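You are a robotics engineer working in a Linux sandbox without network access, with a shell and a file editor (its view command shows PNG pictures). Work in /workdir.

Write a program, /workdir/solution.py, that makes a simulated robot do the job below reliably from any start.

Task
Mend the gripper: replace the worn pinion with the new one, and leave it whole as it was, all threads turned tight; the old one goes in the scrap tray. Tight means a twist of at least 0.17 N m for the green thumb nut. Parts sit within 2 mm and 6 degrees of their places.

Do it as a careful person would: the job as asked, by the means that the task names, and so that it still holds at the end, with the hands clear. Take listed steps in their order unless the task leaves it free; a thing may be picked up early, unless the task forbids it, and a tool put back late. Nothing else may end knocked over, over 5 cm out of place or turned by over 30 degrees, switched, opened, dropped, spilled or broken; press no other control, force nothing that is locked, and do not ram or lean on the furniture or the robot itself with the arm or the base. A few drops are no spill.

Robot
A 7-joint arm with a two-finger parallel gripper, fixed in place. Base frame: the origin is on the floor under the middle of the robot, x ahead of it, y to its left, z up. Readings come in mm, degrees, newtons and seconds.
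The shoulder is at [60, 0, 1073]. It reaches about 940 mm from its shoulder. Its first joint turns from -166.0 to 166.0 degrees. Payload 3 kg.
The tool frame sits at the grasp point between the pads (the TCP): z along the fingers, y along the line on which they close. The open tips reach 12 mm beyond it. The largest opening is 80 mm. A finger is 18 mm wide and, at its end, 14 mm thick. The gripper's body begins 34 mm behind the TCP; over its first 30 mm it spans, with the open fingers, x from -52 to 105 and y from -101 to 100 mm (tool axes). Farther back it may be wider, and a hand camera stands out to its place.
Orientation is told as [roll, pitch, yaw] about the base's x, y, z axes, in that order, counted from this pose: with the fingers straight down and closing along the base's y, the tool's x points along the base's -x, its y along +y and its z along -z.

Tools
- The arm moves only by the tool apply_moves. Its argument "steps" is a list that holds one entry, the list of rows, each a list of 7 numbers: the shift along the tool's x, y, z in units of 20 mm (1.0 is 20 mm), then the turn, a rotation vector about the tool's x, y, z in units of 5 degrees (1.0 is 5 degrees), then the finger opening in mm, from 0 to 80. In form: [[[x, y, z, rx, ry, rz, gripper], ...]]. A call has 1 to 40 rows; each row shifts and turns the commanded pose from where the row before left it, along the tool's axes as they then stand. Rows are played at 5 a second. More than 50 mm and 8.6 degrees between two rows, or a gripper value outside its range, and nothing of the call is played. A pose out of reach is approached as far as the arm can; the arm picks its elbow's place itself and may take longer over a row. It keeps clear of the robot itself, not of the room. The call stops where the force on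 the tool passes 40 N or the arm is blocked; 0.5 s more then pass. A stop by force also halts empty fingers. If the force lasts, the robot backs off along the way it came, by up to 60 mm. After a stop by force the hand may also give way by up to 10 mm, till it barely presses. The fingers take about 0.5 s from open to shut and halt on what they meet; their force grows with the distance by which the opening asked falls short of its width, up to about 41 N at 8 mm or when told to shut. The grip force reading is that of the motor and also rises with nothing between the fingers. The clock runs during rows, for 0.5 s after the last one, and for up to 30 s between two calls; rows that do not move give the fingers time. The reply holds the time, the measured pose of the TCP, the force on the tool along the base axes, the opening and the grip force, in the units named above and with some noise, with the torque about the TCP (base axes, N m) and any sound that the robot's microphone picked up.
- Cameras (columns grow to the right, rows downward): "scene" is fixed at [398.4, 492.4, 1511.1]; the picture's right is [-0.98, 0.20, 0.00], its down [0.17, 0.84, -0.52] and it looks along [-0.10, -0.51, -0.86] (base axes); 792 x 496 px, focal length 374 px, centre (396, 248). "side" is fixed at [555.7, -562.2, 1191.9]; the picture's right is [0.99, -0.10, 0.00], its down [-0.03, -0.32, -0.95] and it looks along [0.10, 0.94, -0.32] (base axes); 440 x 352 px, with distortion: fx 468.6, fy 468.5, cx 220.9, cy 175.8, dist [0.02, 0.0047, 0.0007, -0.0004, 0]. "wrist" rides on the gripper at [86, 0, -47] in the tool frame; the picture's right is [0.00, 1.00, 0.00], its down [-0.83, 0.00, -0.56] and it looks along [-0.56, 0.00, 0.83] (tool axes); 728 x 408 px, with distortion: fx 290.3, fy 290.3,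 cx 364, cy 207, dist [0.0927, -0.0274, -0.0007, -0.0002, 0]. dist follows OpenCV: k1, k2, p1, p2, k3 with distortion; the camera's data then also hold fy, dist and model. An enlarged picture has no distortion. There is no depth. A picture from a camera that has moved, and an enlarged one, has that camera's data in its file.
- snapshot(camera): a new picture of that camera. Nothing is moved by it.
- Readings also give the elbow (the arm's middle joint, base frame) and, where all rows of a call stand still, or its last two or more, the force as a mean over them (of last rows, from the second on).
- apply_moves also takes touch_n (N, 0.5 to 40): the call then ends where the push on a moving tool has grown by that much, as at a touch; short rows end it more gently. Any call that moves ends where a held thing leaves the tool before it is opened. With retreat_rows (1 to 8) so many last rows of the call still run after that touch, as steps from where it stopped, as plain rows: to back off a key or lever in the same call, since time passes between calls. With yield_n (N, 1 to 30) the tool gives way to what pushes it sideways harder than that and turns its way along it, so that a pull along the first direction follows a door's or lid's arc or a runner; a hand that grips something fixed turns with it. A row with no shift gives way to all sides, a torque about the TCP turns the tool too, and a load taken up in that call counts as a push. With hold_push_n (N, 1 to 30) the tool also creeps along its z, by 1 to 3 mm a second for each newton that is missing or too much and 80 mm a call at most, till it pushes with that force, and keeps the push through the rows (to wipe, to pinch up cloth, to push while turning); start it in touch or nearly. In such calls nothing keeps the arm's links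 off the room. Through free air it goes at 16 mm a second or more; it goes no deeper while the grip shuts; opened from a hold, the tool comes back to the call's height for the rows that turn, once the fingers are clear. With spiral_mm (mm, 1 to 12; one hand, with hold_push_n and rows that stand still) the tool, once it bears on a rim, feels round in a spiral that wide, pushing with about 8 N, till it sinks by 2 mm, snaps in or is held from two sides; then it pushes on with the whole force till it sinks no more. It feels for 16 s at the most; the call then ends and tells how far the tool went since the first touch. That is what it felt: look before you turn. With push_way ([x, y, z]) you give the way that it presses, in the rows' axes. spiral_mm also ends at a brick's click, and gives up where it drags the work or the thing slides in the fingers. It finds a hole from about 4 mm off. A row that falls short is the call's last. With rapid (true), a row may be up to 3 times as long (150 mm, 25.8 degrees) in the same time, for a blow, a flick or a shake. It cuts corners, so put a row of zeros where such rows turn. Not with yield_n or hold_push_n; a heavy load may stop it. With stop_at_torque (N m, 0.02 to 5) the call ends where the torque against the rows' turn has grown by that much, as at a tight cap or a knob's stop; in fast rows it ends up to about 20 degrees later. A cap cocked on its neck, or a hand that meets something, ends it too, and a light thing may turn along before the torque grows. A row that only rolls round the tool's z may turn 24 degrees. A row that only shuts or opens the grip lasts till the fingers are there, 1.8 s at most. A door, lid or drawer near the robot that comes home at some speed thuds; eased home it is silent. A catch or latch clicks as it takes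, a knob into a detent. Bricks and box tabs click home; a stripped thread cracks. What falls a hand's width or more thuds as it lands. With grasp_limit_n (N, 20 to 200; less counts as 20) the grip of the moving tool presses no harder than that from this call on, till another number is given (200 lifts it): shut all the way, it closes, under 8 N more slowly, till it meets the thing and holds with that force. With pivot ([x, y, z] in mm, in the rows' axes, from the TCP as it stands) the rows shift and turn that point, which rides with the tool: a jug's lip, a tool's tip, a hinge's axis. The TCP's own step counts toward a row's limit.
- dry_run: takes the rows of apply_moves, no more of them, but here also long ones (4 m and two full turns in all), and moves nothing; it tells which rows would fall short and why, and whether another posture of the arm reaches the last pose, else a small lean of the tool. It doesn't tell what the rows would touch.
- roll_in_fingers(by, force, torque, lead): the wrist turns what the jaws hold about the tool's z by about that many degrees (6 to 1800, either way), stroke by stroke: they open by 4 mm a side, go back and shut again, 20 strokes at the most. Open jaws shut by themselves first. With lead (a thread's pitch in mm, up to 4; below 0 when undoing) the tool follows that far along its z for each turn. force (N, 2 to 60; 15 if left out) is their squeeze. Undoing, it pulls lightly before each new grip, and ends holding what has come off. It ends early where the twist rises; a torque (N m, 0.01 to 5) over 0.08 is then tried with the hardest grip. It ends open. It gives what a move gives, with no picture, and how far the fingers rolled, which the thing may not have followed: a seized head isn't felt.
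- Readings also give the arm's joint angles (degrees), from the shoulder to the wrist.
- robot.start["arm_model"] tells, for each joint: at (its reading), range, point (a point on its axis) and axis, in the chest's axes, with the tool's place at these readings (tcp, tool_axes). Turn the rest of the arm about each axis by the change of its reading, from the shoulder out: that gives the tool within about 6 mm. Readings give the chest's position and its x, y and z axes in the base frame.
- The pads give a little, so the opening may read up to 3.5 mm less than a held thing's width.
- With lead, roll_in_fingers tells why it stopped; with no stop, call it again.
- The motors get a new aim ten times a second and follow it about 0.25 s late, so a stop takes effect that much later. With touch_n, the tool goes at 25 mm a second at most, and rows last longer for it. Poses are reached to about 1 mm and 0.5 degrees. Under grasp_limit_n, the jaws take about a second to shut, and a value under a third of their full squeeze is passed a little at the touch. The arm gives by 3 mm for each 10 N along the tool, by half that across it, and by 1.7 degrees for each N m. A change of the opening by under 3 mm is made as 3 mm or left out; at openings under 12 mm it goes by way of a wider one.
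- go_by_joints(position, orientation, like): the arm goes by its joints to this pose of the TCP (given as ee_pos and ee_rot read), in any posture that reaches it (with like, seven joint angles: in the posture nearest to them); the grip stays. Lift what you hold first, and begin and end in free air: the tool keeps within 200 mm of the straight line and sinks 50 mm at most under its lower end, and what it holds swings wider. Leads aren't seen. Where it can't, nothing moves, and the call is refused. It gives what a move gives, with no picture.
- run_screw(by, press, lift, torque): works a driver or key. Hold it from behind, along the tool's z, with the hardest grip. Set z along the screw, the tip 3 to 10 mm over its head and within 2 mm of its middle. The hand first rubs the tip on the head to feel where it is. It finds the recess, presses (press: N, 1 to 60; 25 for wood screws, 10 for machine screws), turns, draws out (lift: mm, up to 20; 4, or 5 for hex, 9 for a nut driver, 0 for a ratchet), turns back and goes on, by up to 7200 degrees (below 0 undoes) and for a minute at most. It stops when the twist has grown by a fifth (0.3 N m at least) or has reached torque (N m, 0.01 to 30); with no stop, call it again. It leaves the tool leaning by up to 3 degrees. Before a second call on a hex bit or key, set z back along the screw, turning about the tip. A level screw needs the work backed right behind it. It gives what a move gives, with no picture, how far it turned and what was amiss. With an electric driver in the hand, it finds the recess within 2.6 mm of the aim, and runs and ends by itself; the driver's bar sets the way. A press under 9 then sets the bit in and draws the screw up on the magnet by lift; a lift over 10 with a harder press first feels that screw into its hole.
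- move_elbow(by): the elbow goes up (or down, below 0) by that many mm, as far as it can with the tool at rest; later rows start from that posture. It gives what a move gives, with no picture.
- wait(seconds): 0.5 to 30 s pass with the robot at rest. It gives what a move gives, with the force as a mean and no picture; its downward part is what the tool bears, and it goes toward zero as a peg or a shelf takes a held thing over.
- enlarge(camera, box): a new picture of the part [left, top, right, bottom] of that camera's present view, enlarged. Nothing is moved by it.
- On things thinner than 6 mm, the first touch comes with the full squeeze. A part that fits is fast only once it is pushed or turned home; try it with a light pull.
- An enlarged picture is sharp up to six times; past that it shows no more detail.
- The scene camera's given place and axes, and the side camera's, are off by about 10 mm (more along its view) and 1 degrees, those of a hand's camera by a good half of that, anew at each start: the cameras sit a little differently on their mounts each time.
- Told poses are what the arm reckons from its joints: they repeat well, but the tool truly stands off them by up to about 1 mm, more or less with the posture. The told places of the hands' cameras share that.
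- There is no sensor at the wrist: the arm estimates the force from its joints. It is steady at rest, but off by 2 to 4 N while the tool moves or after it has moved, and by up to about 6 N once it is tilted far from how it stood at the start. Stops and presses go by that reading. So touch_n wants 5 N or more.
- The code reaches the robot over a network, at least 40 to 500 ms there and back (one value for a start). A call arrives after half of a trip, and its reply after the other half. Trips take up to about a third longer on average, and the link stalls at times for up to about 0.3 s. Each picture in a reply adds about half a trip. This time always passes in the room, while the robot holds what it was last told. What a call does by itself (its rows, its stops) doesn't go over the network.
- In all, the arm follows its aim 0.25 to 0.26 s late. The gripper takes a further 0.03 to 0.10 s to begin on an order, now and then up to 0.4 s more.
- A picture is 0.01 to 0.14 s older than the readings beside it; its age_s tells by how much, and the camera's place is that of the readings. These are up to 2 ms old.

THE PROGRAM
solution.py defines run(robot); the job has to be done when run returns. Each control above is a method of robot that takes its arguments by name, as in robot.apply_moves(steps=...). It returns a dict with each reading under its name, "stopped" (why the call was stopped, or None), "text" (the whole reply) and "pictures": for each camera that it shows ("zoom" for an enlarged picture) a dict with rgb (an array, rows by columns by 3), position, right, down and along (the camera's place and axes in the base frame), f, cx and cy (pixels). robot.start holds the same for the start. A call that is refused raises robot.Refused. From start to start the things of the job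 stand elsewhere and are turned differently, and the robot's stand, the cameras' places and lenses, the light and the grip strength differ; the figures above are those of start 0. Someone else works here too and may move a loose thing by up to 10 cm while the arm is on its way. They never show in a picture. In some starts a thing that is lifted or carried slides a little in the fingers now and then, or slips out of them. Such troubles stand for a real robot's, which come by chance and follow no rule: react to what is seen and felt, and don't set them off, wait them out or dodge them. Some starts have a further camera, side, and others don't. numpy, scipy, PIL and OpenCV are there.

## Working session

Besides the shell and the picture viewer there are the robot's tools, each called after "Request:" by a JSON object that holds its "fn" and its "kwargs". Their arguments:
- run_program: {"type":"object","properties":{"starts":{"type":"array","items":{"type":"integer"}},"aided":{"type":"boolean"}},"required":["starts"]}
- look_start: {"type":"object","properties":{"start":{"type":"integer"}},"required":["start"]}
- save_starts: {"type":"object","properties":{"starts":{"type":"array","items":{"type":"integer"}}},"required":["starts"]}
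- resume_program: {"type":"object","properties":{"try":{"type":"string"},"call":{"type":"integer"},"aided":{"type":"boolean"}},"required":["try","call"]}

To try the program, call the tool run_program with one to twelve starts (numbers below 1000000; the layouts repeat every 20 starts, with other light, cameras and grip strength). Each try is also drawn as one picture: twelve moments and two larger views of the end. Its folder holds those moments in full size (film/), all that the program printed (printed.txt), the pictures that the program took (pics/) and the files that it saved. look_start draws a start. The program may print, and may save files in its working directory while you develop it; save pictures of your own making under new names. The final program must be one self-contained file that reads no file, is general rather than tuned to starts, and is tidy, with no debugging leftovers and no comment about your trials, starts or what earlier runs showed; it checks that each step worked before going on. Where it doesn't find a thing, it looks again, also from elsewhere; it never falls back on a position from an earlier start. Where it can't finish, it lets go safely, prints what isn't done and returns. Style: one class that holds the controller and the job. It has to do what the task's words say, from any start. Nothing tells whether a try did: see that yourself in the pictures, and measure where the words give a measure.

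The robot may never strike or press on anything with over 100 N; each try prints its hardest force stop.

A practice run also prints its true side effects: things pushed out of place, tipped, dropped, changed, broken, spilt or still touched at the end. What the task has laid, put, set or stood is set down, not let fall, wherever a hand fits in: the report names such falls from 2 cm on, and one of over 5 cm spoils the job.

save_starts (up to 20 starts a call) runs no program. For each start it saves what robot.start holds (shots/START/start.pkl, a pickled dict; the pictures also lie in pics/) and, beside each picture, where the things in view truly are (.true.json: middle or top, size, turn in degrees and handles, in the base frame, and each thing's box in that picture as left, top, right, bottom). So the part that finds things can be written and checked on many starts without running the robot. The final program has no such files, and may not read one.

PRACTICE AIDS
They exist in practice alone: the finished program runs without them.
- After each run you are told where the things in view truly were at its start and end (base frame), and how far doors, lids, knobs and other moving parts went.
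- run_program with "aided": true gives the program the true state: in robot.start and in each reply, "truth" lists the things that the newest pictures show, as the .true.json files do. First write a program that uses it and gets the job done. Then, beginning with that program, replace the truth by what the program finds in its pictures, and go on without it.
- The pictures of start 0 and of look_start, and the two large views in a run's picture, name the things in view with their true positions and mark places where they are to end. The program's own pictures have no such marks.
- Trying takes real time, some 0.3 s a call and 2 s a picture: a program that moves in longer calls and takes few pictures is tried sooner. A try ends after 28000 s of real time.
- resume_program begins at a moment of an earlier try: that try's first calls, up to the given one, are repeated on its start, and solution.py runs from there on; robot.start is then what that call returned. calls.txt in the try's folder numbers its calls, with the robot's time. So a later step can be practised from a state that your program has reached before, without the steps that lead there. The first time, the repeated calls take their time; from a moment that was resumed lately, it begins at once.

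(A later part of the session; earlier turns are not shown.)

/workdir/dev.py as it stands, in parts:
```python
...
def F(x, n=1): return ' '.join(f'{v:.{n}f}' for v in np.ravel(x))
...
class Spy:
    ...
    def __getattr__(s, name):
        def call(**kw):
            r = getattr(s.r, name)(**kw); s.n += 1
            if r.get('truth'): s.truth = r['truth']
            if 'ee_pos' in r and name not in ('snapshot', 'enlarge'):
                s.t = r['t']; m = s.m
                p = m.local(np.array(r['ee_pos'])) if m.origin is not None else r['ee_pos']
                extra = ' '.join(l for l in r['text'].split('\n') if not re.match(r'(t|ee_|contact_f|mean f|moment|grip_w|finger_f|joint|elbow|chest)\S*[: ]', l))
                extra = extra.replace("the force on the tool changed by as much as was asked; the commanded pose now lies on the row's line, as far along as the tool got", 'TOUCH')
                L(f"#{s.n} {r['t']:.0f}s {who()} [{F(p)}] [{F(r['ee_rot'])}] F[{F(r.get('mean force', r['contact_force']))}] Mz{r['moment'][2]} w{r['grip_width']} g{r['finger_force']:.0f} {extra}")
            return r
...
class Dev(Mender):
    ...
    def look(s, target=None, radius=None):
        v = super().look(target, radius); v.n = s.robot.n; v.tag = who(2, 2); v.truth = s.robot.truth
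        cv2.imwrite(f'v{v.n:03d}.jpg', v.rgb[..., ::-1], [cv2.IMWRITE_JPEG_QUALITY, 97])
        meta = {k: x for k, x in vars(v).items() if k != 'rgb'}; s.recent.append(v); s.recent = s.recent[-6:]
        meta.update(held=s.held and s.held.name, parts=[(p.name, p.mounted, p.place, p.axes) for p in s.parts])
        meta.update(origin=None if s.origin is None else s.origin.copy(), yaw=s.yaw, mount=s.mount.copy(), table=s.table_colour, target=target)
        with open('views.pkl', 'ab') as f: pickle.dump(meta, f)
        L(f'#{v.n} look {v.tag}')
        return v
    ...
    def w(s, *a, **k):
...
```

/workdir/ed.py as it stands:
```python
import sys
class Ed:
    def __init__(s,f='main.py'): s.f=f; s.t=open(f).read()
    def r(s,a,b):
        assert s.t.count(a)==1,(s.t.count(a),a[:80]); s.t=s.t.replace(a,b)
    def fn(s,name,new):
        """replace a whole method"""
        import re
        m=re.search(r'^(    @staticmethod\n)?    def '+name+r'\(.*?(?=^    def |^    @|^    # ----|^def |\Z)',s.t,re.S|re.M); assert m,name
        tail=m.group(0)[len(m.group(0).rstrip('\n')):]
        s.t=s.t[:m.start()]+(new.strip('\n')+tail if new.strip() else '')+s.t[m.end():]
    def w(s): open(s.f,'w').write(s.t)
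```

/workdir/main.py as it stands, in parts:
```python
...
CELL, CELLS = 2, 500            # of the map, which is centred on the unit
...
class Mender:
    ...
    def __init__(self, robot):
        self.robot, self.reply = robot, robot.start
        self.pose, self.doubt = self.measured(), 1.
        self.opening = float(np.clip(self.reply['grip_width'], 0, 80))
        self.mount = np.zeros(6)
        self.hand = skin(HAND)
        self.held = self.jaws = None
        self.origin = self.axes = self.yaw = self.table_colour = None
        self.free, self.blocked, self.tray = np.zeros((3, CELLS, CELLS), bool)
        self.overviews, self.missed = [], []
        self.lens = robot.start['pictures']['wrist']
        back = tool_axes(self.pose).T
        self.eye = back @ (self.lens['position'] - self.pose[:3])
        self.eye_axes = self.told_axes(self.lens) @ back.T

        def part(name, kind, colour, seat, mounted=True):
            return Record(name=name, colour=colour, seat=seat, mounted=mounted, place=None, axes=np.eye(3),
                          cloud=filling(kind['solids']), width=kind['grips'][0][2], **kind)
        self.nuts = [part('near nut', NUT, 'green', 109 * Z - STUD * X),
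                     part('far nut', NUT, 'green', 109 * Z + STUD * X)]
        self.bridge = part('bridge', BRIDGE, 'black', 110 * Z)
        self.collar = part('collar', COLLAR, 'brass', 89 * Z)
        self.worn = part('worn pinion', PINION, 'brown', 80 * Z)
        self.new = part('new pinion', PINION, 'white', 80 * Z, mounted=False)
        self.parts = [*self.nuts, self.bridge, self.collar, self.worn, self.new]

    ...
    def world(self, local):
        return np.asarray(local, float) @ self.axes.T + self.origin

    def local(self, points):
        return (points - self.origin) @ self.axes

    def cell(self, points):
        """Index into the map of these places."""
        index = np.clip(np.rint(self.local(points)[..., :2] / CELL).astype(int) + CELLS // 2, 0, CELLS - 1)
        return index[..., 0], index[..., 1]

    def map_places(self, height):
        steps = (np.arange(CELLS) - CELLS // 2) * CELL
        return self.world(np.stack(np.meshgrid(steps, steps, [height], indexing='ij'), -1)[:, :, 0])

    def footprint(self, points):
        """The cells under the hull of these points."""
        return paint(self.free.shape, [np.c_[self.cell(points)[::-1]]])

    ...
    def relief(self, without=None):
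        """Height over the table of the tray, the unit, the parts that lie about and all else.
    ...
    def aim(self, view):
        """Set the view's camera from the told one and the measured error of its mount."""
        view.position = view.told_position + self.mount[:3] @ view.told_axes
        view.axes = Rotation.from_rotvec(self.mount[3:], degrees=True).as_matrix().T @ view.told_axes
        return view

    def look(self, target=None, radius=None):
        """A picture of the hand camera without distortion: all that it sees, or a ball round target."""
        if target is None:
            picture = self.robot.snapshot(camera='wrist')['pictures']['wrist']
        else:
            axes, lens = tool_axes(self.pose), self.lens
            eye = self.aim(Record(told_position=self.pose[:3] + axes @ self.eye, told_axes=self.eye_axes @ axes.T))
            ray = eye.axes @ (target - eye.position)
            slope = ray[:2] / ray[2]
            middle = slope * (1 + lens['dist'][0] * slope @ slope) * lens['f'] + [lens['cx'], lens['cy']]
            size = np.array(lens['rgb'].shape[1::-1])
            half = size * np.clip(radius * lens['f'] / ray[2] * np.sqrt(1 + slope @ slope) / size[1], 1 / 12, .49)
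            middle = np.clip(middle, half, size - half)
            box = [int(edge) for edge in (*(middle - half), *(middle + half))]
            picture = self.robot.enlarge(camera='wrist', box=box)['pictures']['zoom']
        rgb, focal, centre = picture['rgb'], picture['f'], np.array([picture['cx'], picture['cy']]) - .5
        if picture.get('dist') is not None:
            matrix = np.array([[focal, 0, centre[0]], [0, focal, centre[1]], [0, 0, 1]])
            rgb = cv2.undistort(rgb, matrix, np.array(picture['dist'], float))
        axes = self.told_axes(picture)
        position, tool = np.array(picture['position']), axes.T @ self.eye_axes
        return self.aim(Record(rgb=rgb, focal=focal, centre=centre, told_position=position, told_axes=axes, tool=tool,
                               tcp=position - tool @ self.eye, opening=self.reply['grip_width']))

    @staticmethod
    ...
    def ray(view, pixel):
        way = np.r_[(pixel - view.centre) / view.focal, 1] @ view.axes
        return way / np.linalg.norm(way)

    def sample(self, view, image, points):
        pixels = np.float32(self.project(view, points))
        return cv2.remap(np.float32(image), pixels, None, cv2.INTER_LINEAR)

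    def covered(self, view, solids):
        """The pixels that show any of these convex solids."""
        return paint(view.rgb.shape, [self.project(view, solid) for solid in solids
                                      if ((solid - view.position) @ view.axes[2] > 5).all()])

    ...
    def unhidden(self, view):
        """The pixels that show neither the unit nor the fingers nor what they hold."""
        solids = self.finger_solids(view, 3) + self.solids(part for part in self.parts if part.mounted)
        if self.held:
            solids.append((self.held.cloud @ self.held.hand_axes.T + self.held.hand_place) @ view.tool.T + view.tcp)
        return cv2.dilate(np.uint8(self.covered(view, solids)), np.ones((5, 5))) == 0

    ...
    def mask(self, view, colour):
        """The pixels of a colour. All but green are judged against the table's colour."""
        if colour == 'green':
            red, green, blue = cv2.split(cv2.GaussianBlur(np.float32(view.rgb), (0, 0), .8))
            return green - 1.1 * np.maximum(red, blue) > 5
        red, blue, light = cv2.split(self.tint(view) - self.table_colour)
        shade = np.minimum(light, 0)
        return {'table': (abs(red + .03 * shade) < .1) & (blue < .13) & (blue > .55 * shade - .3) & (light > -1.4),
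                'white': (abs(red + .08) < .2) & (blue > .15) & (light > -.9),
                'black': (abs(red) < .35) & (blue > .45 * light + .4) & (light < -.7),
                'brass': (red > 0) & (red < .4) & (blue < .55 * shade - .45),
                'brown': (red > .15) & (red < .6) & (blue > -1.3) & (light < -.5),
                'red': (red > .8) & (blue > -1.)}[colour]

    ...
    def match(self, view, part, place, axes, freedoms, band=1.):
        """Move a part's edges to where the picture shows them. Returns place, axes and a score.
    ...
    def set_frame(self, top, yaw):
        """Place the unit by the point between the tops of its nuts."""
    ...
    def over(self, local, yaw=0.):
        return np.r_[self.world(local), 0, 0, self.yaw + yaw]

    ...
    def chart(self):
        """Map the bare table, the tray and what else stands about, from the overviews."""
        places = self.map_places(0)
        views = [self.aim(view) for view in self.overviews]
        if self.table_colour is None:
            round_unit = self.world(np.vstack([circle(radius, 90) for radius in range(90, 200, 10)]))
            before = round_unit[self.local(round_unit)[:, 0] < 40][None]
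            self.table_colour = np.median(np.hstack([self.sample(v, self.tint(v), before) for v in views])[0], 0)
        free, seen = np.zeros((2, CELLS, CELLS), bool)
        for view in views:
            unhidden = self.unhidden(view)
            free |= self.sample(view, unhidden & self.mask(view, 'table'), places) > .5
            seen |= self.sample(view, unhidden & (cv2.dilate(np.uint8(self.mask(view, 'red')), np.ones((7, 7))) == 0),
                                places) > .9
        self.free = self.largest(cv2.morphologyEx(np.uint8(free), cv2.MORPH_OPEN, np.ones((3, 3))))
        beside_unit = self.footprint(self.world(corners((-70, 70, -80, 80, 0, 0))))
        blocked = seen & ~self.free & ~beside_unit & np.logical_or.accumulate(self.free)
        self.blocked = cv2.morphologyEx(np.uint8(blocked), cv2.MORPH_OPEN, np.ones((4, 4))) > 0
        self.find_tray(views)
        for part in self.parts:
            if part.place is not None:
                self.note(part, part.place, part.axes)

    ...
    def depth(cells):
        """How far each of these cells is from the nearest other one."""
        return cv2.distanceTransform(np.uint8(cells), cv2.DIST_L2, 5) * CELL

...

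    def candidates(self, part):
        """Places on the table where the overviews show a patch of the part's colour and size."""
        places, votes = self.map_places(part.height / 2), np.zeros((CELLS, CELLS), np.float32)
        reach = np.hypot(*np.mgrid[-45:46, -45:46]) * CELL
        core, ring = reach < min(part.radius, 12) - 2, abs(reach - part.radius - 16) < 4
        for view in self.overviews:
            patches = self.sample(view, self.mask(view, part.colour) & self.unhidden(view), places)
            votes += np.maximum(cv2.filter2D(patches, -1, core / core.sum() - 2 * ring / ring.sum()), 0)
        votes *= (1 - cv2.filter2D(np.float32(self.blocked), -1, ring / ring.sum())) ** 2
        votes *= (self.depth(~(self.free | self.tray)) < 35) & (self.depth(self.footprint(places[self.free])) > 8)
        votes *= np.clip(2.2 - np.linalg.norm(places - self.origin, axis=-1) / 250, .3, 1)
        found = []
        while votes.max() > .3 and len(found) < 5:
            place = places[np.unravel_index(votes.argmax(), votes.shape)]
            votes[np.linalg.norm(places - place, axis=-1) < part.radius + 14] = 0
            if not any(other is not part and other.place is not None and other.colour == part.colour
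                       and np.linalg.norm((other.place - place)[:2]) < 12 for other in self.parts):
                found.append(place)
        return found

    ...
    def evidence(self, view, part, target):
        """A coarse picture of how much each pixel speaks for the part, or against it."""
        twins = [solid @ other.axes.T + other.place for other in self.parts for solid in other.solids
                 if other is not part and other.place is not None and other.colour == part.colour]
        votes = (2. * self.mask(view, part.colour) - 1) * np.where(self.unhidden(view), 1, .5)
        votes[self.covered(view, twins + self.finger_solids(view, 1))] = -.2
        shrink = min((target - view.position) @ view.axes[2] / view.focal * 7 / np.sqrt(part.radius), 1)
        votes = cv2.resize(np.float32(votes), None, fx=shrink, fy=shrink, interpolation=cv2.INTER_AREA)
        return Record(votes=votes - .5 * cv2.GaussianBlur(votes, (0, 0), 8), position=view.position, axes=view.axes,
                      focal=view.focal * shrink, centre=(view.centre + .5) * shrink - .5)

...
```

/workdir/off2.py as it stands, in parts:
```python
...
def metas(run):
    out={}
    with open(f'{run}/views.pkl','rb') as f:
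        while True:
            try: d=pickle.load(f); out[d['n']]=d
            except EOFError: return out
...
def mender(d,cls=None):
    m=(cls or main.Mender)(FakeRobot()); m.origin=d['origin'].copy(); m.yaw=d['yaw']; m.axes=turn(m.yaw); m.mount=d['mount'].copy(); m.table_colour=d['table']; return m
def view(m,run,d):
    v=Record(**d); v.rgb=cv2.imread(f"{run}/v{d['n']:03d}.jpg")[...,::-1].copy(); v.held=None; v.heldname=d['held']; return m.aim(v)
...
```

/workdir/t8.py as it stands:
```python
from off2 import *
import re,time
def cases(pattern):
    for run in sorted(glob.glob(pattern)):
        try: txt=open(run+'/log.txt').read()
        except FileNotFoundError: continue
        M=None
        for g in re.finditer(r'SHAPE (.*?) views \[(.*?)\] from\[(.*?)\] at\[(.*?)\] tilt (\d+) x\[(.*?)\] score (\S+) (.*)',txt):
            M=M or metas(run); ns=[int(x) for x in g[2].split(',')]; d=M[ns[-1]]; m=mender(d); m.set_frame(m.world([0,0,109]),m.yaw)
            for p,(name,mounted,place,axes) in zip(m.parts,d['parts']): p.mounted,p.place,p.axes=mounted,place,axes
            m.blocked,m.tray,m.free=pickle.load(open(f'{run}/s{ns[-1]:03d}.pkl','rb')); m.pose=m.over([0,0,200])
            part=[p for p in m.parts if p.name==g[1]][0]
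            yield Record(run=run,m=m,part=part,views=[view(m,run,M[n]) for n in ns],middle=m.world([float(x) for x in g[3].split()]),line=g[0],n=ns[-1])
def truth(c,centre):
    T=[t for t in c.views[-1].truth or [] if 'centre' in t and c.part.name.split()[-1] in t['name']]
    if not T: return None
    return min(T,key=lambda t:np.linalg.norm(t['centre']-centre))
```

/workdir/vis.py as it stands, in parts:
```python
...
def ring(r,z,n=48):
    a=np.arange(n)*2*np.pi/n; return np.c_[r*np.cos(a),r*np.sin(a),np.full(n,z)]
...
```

```bash
cd /workdir; cat off2.py; ls runs | tail -30; ls runs/019_start11 | head -20; head -5 runs/019_start11/calls.txt | cut -c1-300; grep -c . runs/019_start11/log.txt; grep -h -A1 "== candidates bridge" runs/01[89]_*/log.txt | grep -v "^==\|^--" | head -40
```

```text
import pickle,numpy as np,cv2,glob,importlib,sys
import main
from main import *
def metas(run):
    out={}
    with open(f'{run}/views.pkl','rb') as f:
        while True:
            try: d=pickle.load(f); out[d['n']]=d
            except EOFError: return out
class FakeRobot:
    def __init__(s):
        s.start=pickle.load(open('shots/0/start.pkl','rb'))
def mender(d,cls=None):
    m=(cls or main.Mender)(FakeRobot()); m.origin=d['origin'].copy(); m.yaw=d['yaw']; m.axes=turn(m.yaw); m.mount=d['mount'].copy(); m.table_colour=d['table']; return m
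def view(m,run,d):
    v=Record(**d); v.rgb=cv2.imread(f"{run}/v{d['n']:03d}.jpg")[...,::-1].copy(); v.held=None; v.heldname=d['held']; return m.aim(v)
def true_part(v,word,near=None):
    c=[t for t in v.truth if 'centre' in t and word in t['name']]
    return c[0] if near is None else min(c,key=lambda t:np.linalg.norm(t['centre']-near))
def draw(m,v,pts,scale=2,gam=.5,col=(255,0,255),im=None):
    if im is None: im=cv2.resize((255*(v.rgb[...,::-1]/255.)**gam).astype(np.uint8),None,fx=scale,fy=scale,interpolation=cv2.INTER_CUBIC)
    for q in m.project(v,pts): cv2.circle(im,np.int32(((q+.5)*scale-.5)*4).tolist(),4,col,-1,cv2.LINE_AA,2)
    return im
017_start3
017_start4
017_start5
017_start7
017_start9
018_start21
018_start22
018_start23
018_start24
018_start29
018_start30
018_start31
018_start32
018_start33
018_start36
018_start37
018_start39
019_start1
019_start10
019_start11
019_start14
019_start24
019_start3
019_start36
019_start37
019_start4
019_start5
019_start7
019_start9
020_start11
calls.txt
film
film.png
log.txt
m034_jaw_places.jpg
m068_check_hold.jpg
m110_look_at_seat.jpg
m112_look_at_seat.jpg
m158_inspect.jpg
m162_pick.jpg
m167_check_hold.jpg
m181_check_hold.jpg
m199_look_at_seat.jpg
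m201_look_at_seat.jpg
m223_inspect.jpg
m228_pick.jpg
m233_check_hold.jpg
m250_look_at_seat.jpg
m252_look_at_seat.jpg
m257_look_at_seat.jpg
1 1.5 s apply_moves
2 4.0 s apply_moves
3 4.1 s snapshot
4 5.9 s apply_moves
5 6.0 s snapshot
380
   candidates -> ['66 -280 20', '110 344 20', '-100 236 20', '-102 152 20', '34 342 20']
   candidates -> ['66 -280 20', '108 340 20', '-102 236 20', '-104 120 20', '-104 24 20']
   candidates -> ['68 -280 20', '110 342 20', '-100 234 20', '-102 136 20', '-100 -106 20']
   candidates -> ['68 -280 20', '46 338 20', '-102 232 20', '-100 -122 20', '124 338 20']
   candidates -> ['66 -280 20', '108 344 20', '-102 242 20', '-102 118 20', '220 344 20']
   candidates -> ['68 -280 20', '-102 238 20', '106 338 20', '-104 122 20', '-104 22 20']
   candidates -> ['-92 122 20', '-90 238 20', '-92 46 20', '-90 -140 20', '-88 -228 20']
   candidates -> ['-92 120 20', '-90 238 20', '-86 -230 20', '-92 42 20', '-90 -140 20']
   candidates -> ['-92 122 20', '-90 238 20', '-86 -234 20', '-92 22 20', '-90 -140 20']
   candidates -> ['-90 238 20', '-92 124 20', '-92 24 20', '-86 -212 20', '38 340 20']
   candidates -> ['-92 124 20', '-90 242 20', '-90 -140 20', '-92 48 20', '-88 -220 20']
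   candidates -> ['-90 236 20', '-92 122 20', '-90 -140 20', '-88 -226 20', '-92 46 20']
   candidates -> ['-92 -246 20', '-88 222 20', '-92 -154 20', '-94 -48 20', '-92 40 20']
   candidates -> ['-92 -150 20', '-90 -238 20', '-92 -48 20', '-88 220 20', '-92 42 20']
   candidates -> ['-62 198 20', '-92 -244 20', '-92 -152 20', '-92 -16 20', '-90 64 20']
   candidates -> ['74 198 20', '-94 -150 20', '-92 -238 20', '-94 -74 20', '-90 120 20']
   candidates -> ['72 198 20', '-90 -238 20', '-92 -152 20', '-92 -76 20', '-90 138 20']
   candidates -> ['74 198 20', '116 348 20', '-92 -148 20', '-92 -26 20', '-90 -236 20']
   candidates -> ['74 198 20', '-92 -246 20', '-94 -152 20', '-94 -76 20', '-90 132 20']
   candidates -> ['72 198 20', '-92 -244 20', '-92 104 20', '-92 -154 20', '-94 10 20']
   candidates -> ['74 198 20', '-90 -246 20', '-90 132 20', '-88 222 20', '-92 -114 20']
   candidates -> ['60 344 20', '196 340 20', '-86 272 20', '86 32 20', '-84 -218 20']
   candidates -> ['-70 180 20', '60 344 20', '196 340 20', '-88 272 20', '-82 -220 20']
   candidates -> ['-70 180 20', '60 342 20', '196 340 20', '-88 270 20', '-84 -218 20']
   candidates -> ['-70 180 20', '62 342 20', '196 340 20', '-88 270 20', '-84 -218 20']
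   candidates -> ['-70 180 20', '58 342 20', '192 340 20', '-88 270 20', '-84 -216 20']
   candidates -> ['-68 178 20', '58 342 20', '202 342 20', '-88 270 20', '-86 -220 20']
   candidates -> ['-68 178 20', '60 344 20', '198 340 20', '-86 270 20', '-84 -218 20']
   candidates -> ['-70 180 20', '66 342 20', '192 340 20', '-88 270 20', '-82 -220 20']
   candidates -> ['-70 180 20', '58 344 20', '202 342 20', '-88 270 20', '-84 -218 20']
   candidates -> ['-68 178 20', '60 342 20', '198 340 20', '-88 270 20', '-84 -220 20']
   candidates -> ['-68 178 20', '58 342 20', '198 340 20', '-88 270 20', '-82 -220 20']
   candidates -> ['58 340 20', '134 342 20', '-88 -222 20', '-90 -104 20', '-90 -14 20']
   candidates -> ['102 340 20', '-90 -222 20', '-92 -134 20', '-86 232 20', '-92 -58 20']
   candidates -> ['104 340 20', '-90 -228 20', '-92 -136 20', '-88 230 20', '-90 110 20']
   candidates -> ['106 342 20', '-88 228 20', '-92 -6 20', '-92 -138 20', '-88 -222 20']
   candidates -> ['56 340 20', '132 342 20', '-88 -220 20', '-90 -64 20', '-88 230 20']
   candidates -> ['66 342 20', '-90 -220 20', '142 344 20', '-92 -136 20', '-92 -8 20']
   candidates -> ['64 340 20', '140 348 20', '-90 -228 20', '-92 -138 20', '-94 -40 20']
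   candidates -> ['62 340 20', '154 352 20', '-90 226 20', '-90 -226 20', '-94 -140 20']
```

```bash
cd /workdir; cp main.py old/main_v3.py; cat > e9.py <<'EOF'
from ed import Ed
e=Ed()
e.r("""            rgb = cv2.undistort(rgb, matrix, np.array(picture['dist'], float))
""","""            maps = cv2.initUndistortRectifyMap(matrix, np.array(picture['dist'], float), None, matrix,
                                               rgb.shape[1::-1], cv2.CV_32FC1)
            rgb = cv2.remap(rgb, *maps, cv2.INTER_LINEAR, borderMode=cv2.BORDER_REPLICATE)
""")
e.r("""        way = np.r_[(pixel - view.centre) / view.focal, 1] @ view.axes
        return way / np.linalg.norm(way)
""","""        way = (pixel - view.centre) / view.focal @ view.axes[:2] + view.axes[2]
        return way / np.linalg.norm(way, axis=-1, keepdims=True)
""")
e.r("""'black': (abs(red) < .35) & (blue > .45 * light + .4) & (light < -.7),""",
"""'black': (abs(red) < .35) & ((light < -1.45) | (light < -.7) & (blue > .45 * light + .4)),""")
e.r("""    def candidates(self, part):
""","""    def patches(self, view, part):
        \"\"\"The pixels of the part's colour that have the table behind them.\"\"\"
        rays = self.ray(view, np.indices(view.rgb.shape[1::-1]).T)
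        ground = view.position + rays * (self.origin[2] - view.position[2]) / np.minimum(rays[..., 2:], -.01)
        table = self.depth(self.footprint(self.map_places(0)[self.free])) > 6
        return self.mask(view, part.colour) & table[self.cell(ground)]

    def candidates(self, part):
""")
e.r("patches = self.sample(view, self.mask(view, part.colour) & self.unhidden(view), places)","patches = self.sample(view, self.patches(view, part) & self.unhidden(view), places)")
e.r("votes *= (self.depth(~(self.free | self.tray)) < 35) & (self.depth(self.footprint(places[self.free])) > 8)","votes *= self.depth(~(self.free | self.tray)) < 35")
e.r("votes = (2. * self.mask(view, part.colour) - 1) *","votes = (2. * self.patches(view, part) - 1) *")
e.w()
d=Ed('dev.py')
d.r("""w{r['grip_width']} g{r['finger_force']:.0f} {extra}")""","""w{r['grip_width']} g{r['finger_force']:.0f} J[{F(r['joint angles'], 0)}] {extra}")""")
d.w()
EOF
python e9.py
cat > t15.py <<'EOF'
from off2 import *
import re
def fix(v,lens):
    K=np.array([[v.focal,0,v.centre[0]],[0,v.focal,v.centre[1]],[0,0,1]])
    ok=cv2.undistort(np.full(v.rgb.shape[:2],255,np.uint8),K,np.array([.0927,-.0274,0,0,0]))==255
    ok&=cv2.erode(np.uint8(v.rgb.max(-1)>9)|np.uint8(cv2.erode(np.uint8(ok),np.ones((31,31)),borderValue=0)),np.ones((1,1)))>0
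    ok=cv2.erode(np.uint8(ok),np.ones((5,5)))
    _,lab=cv2.distanceTransformWithLabels(1-ok,cv2.DIST_L2,5,labelType=cv2.DIST_LABEL_PIXEL)
    src=v.rgb[ok>0]; v.rgb=src[lab-1]; return v
def cases(pat,name):
    for run in sorted(glob.glob(pat)):
        try: txt=open(run+'/log.txt').read().split('\n')
        except FileNotFoundError: continue
        M=None; ov=[]; cnt=0
        for i,l in enumerate(txt):
            g=re.match(r'#(\d+) look take_overviews',l)
            if g:
                n=int(g[1]); ov=(ov if ov and n-ov[-1]<6 and len(ov)<3 else [])+[n]
            if l=='== candidates '+name and cnt<3:
                cnt+=1; M=M or metas(run); d=M[ov[-1]] if M[ov[-1]]['table'] is not None else M[min(k for k in M if M[k]['table'] is not None)]
                m=mender(d); m.set_frame(m.world([0,0,109]),m.yaw)
                for p,(nm,mounted,place,axes) in zip(m.parts,M[ov[-1]]['parts']):
                    if M[ov[-1]]['table'] is not None: p.mounted,p.place,p.axes=mounted,place,axes
                m.overviews=[fix(view(m,run,M[n]),m.lens) for n in ov]; m.pose=m.over([0,0,200])
                yield run,ov,m,[p for p in m.parts if p.name==name][0]
if __name__=='__main__':
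    name=sys.argv[2]
    for run,ov,m,part in cases(sys.argv[1],name):
        m.chart(); C=m.candidates(part)
        T=[m.local(np.array(t['centre'])).round().tolist() for v in m.overviews[-1:] for t in v.truth or [] if name.split()[-1] in t['name'] and 'centre' in t]
        print(run[5:],ov,[m.local(c)[:2].round().astype(int).tolist() for c in C],'T',T)
EOF
python t15.py 'runs/01[6789]_*' bridge
```

```text
017_start1 [132, 134, 136] [[22, -216], [56, 342], [-28, 342], [152, 340], [-104, 336]] T [[34.0, -211.0, 19.0]]
017_start4 [128, 130, 132] [[72, 336], [-10, 338], [170, 336], [-48, 86], [64, 62]] T [[-11.0, 32.0, 86.0]]
017_start4 [197, 199, 201] [[76, 336], [-16, 338], [170, 336], [-44, 78], [64, 62]] T [[-11.0, 32.0, 86.0]]
017_start4 [273, 275, 277] [[86, 338], [-4, 340], [194, 336], [-46, 86], [64, 62]] T [[-11.0, 32.0, 86.0]]
019_start1 [132, 134, 136] [[64, -278], [60, 342], [-20, 342], [136, 340], [-98, 336]] T [[67.0, -286.0, 15.0]]
019_start1 [200, 202, 204] [[64, -278], [56, 342], [-24, 342], [132, 340], [-100, 336]] T [[67.0, -286.0, 15.0]]
019_start1 [274, 276, 278] [[64, -278], [60, 342], [-22, 342], [136, 340], [-98, 336]] T [[67.0, -286.0, 15.0]]
019_start10 [187, 189, 191] [[68, 342], [-8, 356], [146, 342], [214, -100], [-144, 360]] T [[41.0, 354.0, 13.0]]
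019_start10 [255, 257, 259] [[58, 342], [134, 344], [-20, 338], [214, -100], [-194, -376]] T [[41.0, 354.0, 13.0]]
019_start10 [330, 332, 334] [[10, 352], [120, 342], [196, 344], [214, -100], [-192, -376]] T [[41.0, 354.0, 13.0]]
019_start24 [128, 130, 132] [[-44, 74], [84, 34], [168, 340], [-194, -376], [-66, -14]] T [[-11.0, 22.0, 88.0]]
019_start24 [316, 318, 320] [[64, 72], [172, 340], [-42, 66], [86, -2], [-194, -376]] T [[3.0, 31.0, 85.0]]
019_start24 [431, 433, 435] [[-62, 198], [174, 344], [-22, 344], [54, 342], [-98, 346]] T [[-51.0, 201.0, 16.0]]
019_start37 [127, 129, 131] [[30, 338], [108, 338], [-56, 336], [192, 336], [86, 30]] T [[0.0, 36.0, 85.0]]
019_start37 [242, 244, 246] [[-70, 178], [26, 338], [-60, 336], [104, 338], [190, 336]] T [[-63.0, 186.0, 16.0]]
019_start37 [312, 314, 316] [[-70, 178], [30, 338], [-54, 336], [118, 338], [200, 338]] T [[-63.0, 186.0, 16.0]]
019_start4 [128, 130, 132] [[80, 336], [-18, 336], [172, 334], [-188, 56], [-94, 330]] T [[-183.0, 61.0, 20.0]]
019_start4 [196, 198, 200] [[82, 338], [-8, 338], [158, 336], [-190, 64], [234, 338]] T [[-183.0, 61.0, 20.0]]
019_start4 [272, 274, 276] [[86, 338], [-12, 338], [168, 336], [-190, 62], [-88, 332]] T [[-183.0, 61.0, 20.0]]
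019_start9 [185, 187, 189] [[80, 338], [-2, 338], [-78, 332], [156, 342], [280, -124]] T [[-110.0, 777.0, -705.0]]
019_start9 [261, 263, 265] [[76, 338], [-6, 340], [-82, 332], [152, 342], [272, -118]] T [[-110.0, 777.0, -705.0]]
019_start9 [342, 344, 346] [[70, 340], [-10, 340], [146, 342], [-86, 332], [278, -120]] T [[-110.0, 777.0, -705.0]]
```

```bash
cd /workdir; cat > t16.py <<'EOF'
from t15 import *
rows=[]
for pat in ('runs/019_start4','runs/019_start10','runs/017_start1'):
    run,ov,m,part=next(cases(pat,'bridge')); m.chart()
    r=m.relief(); im = np.zeros((CELLS, CELLS, 3), np.uint8); im[m.free] = (60, 120, 60); im[r > 0] = (r[r > 0] * .7 + 55).clip(0, 255)[:, None]; im[m.tray, 2] = 200
    v=m.overviews[-1]; a=v.rgb[...,::-1].copy(); b=a.copy(); b[m.patches(v,part)]=(255,0,255)
    rows.append(np.hstack([a,b,cv2.resize(im[::-1,::-1],(408,408))]))
cv2.imwrite('v/a.jpg',np.vstack(rows))
EOF
python t16.py
```

```text
(no output)
```

View /workdir/v/a.jpg

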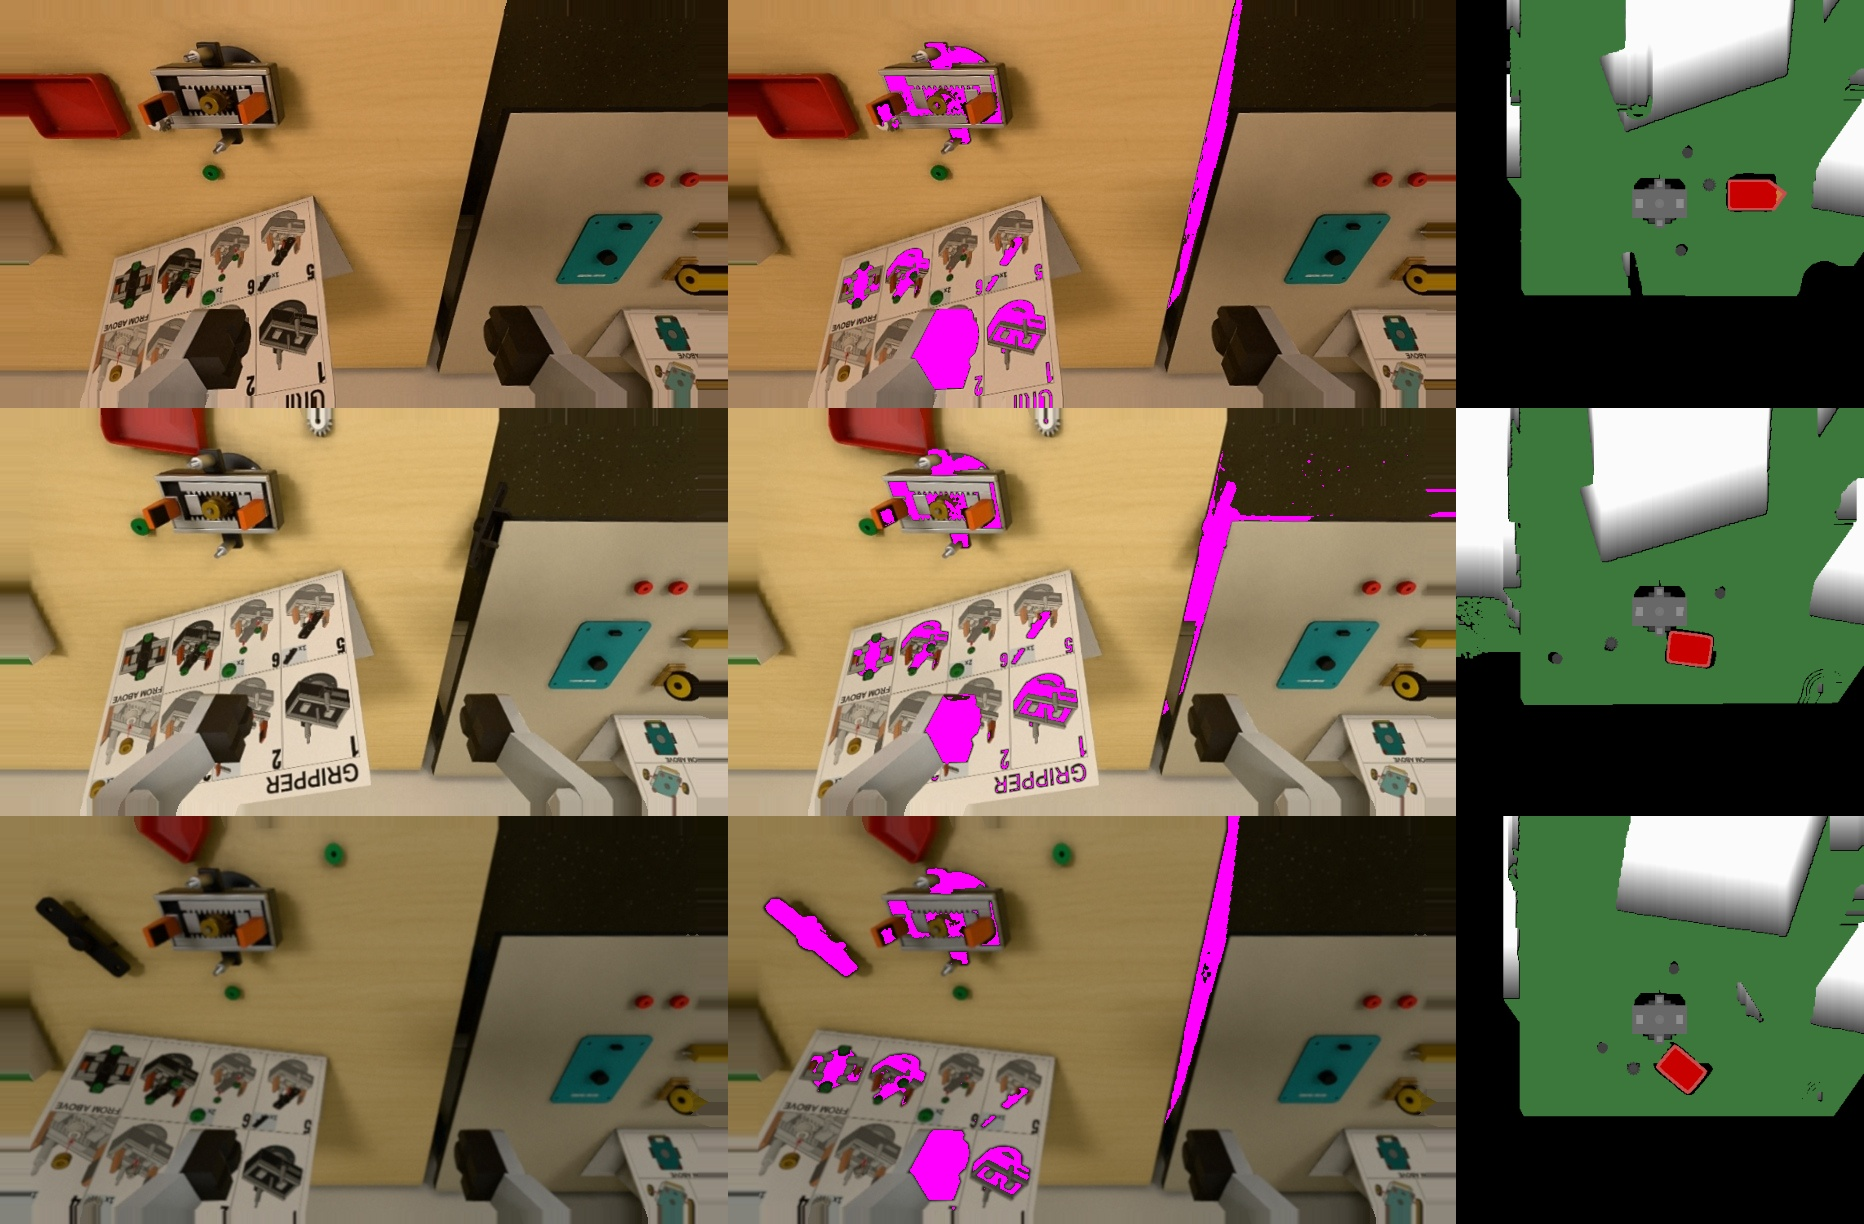

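```bash
cd /workdir; cat > e9.py <<'EOF'
from ed import Ed
e=Ed()
e.r("""        if picture.get('dist') is not None:
            matrix = np.array([[focal, 0, centre[0]], [0, focal, centre[1]], [0, 0, 1]])
            maps = cv2.initUndistortRectifyMap(matrix, np.array(picture['dist'], float), None, matrix,
                                               rgb.shape[1::-1], cv2.CV_32FC1)
            rgb = cv2.remap(rgb, *maps, cv2.INTER_LINEAR, borderMode=cv2.BORDER_REPLICATE)
""","""        filled = np.ones(rgb.shape[:2])
        if picture.get('dist') is not None:
            matrix = np.array([[focal, 0, centre[0]], [0, focal, centre[1]], [0, 0, 1]])
            rgb, filled = (cv2.undistort(image, matrix, np.array(picture['dist'], float)) for image in (rgb, filled))
""")
e.r("""        return self.aim(Record(rgb=rgb, focal=focal, centre=centre, told_position=position, told_axes=axes, tool=tool,
                               tcp=position - tool @ self.eye, opening=self.reply['grip_width']))
""","""        return self.aim(Record(rgb=rgb, blank=filled < .99, focal=focal, centre=centre, told_position=position,
                               told_axes=axes, tool=tool, tcp=position - tool @ self.eye,
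                               opening=self.reply['grip_width']))
""")
e.r("cv2.dilate(np.uint8(self.covered(view, solids)), np.ones((5, 5))) == 0","cv2.dilate(np.uint8(self.covered(view, solids) | view.blank), np.ones((5, 5))) == 0")
e.r("votes *= (1 - cv2.filter2D(np.float32(self.blocked), -1, ring / ring.sum())) ** 2","votes *= (1 - cv2.filter2D(np.float32(self.blocked | ~self.table), -1, ring / ring.sum())) ** 2")
e.r("""        table = self.depth(self.footprint(self.map_places(0)[self.free])) > 6
        return self.mask(view, part.colour) & table[self.cell(ground)]""","""        return self.mask(view, part.colour) & self.table[self.cell(ground)]""")
e.r("""        beside_unit = self.footprint(""","""        self.table = self.depth(self.footprint(places[self.free])) > 4
        beside_unit = self.footprint(""")
e.r("self.free, self.blocked, self.tray = np.zeros((3, CELLS, CELLS), bool)","self.table, self.free, self.blocked, self.tray = np.zeros((4, CELLS, CELLS), bool)")
e.w()
d=Ed('dev.py')
d.r("if k != 'rgb'}","if k not in ('rgb', 'blank')}")
d.w()
d=Ed('off2.py')
d.r("v.held=None;","v.blank=np.zeros(v.rgb.shape[:2],bool); v.held=None;")
d.w()
d=Ed('t8.py')
d.r("m.pose=m.over([0,0,200])","m.pose=m.over([0,0,200]); m.table=m.depth(m.footprint(m.map_places(0)[m.free]))>4")
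d.w()
d=Ed('t15.py')
a=d.t.index("    ok=cv2.erode(np.uint8(ok),np.ones((5,5)))"); b=d.t.index("def cases")
d.t=d.t[:a]+"    v.blank=~ok; return v\n"+d.t[b:]
d.w()
EOF
python e9.py; python t15.py 'runs/01[6789]_*' bridge; python t16.py
```

```text
017_start1 [132, 134, 136] [[22, -216], [158, 334], [252, -154]] T [[34.0, -211.0, 19.0]]
017_start4 [128, 130, 132] [[-48, 86], [64, 62], [-58, 10], [188, 332], [280, -154]] T [[-11.0, 32.0, 86.0]]
017_start4 [197, 199, 201] [[-44, 78], [64, 62], [170, 330], [280, -152]] T [[-11.0, 32.0, 86.0]]
017_start4 [273, 275, 277] [[-46, 86], [64, 62], [-60, 10], [180, 330], [282, -154]] T [[-11.0, 32.0, 86.0]]
019_start1 [132, 134, 136] [[64, -278], [166, 334], [252, -154]] T [[67.0, -286.0, 15.0]]
019_start1 [200, 202, 204] [[64, -278], [252, -154]] T [[67.0, -286.0, 15.0]]
019_start1 [274, 276, 278] [[64, -278], [252, -154]] T [[67.0, -286.0, 15.0]]
019_start10 [187, 189, 191] [[-4, 354], [148, 342], [72, 344], [214, -100], [-114, 334]] T [[41.0, 354.0, 13.0]]
019_start10 [255, 257, 259] [[6, 352], [136, 342], [214, -100], [280, -234]] T [[41.0, 354.0, 13.0]]
019_start10 [330, 332, 334] [[10, 352], [148, 342], [214, -100], [280, -234]] T [[41.0, 354.0, 13.0]]
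019_start24 [128, 130, 132] [[-44, 74], [84, 34], [172, 340], [-66, -14], [-30, 342]] T [[-11.0, 22.0, 88.0]]
019_start24 [316, 318, 320] [[64, 72], [-42, 66], [86, -2], [176, 340], [282, -154]] T [[3.0, 31.0, 85.0]]
019_start24 [431, 433, 435] [[-62, 198], [172, 338], [-10, 338], [16, -216], [282, -154]] T [[-51.0, 201.0, 16.0]]
019_start37 [127, 129, 131] [[86, 30], [170, -222], [190, 332], [-38, 76], [102, 328]] T [[0.0, 36.0, 85.0]]
019_start37 [242, 244, 246] [[-70, 178], [170, -226], [132, 328], [226, 334], [56, 326]] T [[-63.0, 186.0, 16.0]]
019_start37 [312, 314, 316] [[-70, 178], [170, -224], [180, 330], [104, 328], [188, -74]] T [[-63.0, 186.0, 16.0]]
019_start4 [128, 130, 132] [[-134, 68], [194, 332], [282, -154], [118, 330], [208, 58]] T [[-183.0, 61.0, 20.0]]
019_start4 [196, 198, 200] [[-134, 68], [178, 330], [218, 80], [282, -154]] T [[-183.0, 61.0, 20.0]]
019_start4 [272, 274, 276] [[-134, 68], [202, 332], [126, 330], [282, -154], [206, 56]] T [[-183.0, 61.0, 20.0]]
019_start9 [185, 187, 189] [[280, -124], [214, 18], [82, 332]] T [[-110.0, 777.0, -705.0]]
019_start9 [261, 263, 265] [[272, -118], [212, 14], [82, 330]] T [[-110.0, 777.0, -705.0]]
019_start9 [342, 344, 346] [[278, -120], [212, 14], [78, 328]] T [[-110.0, 777.0, -705.0]]
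```

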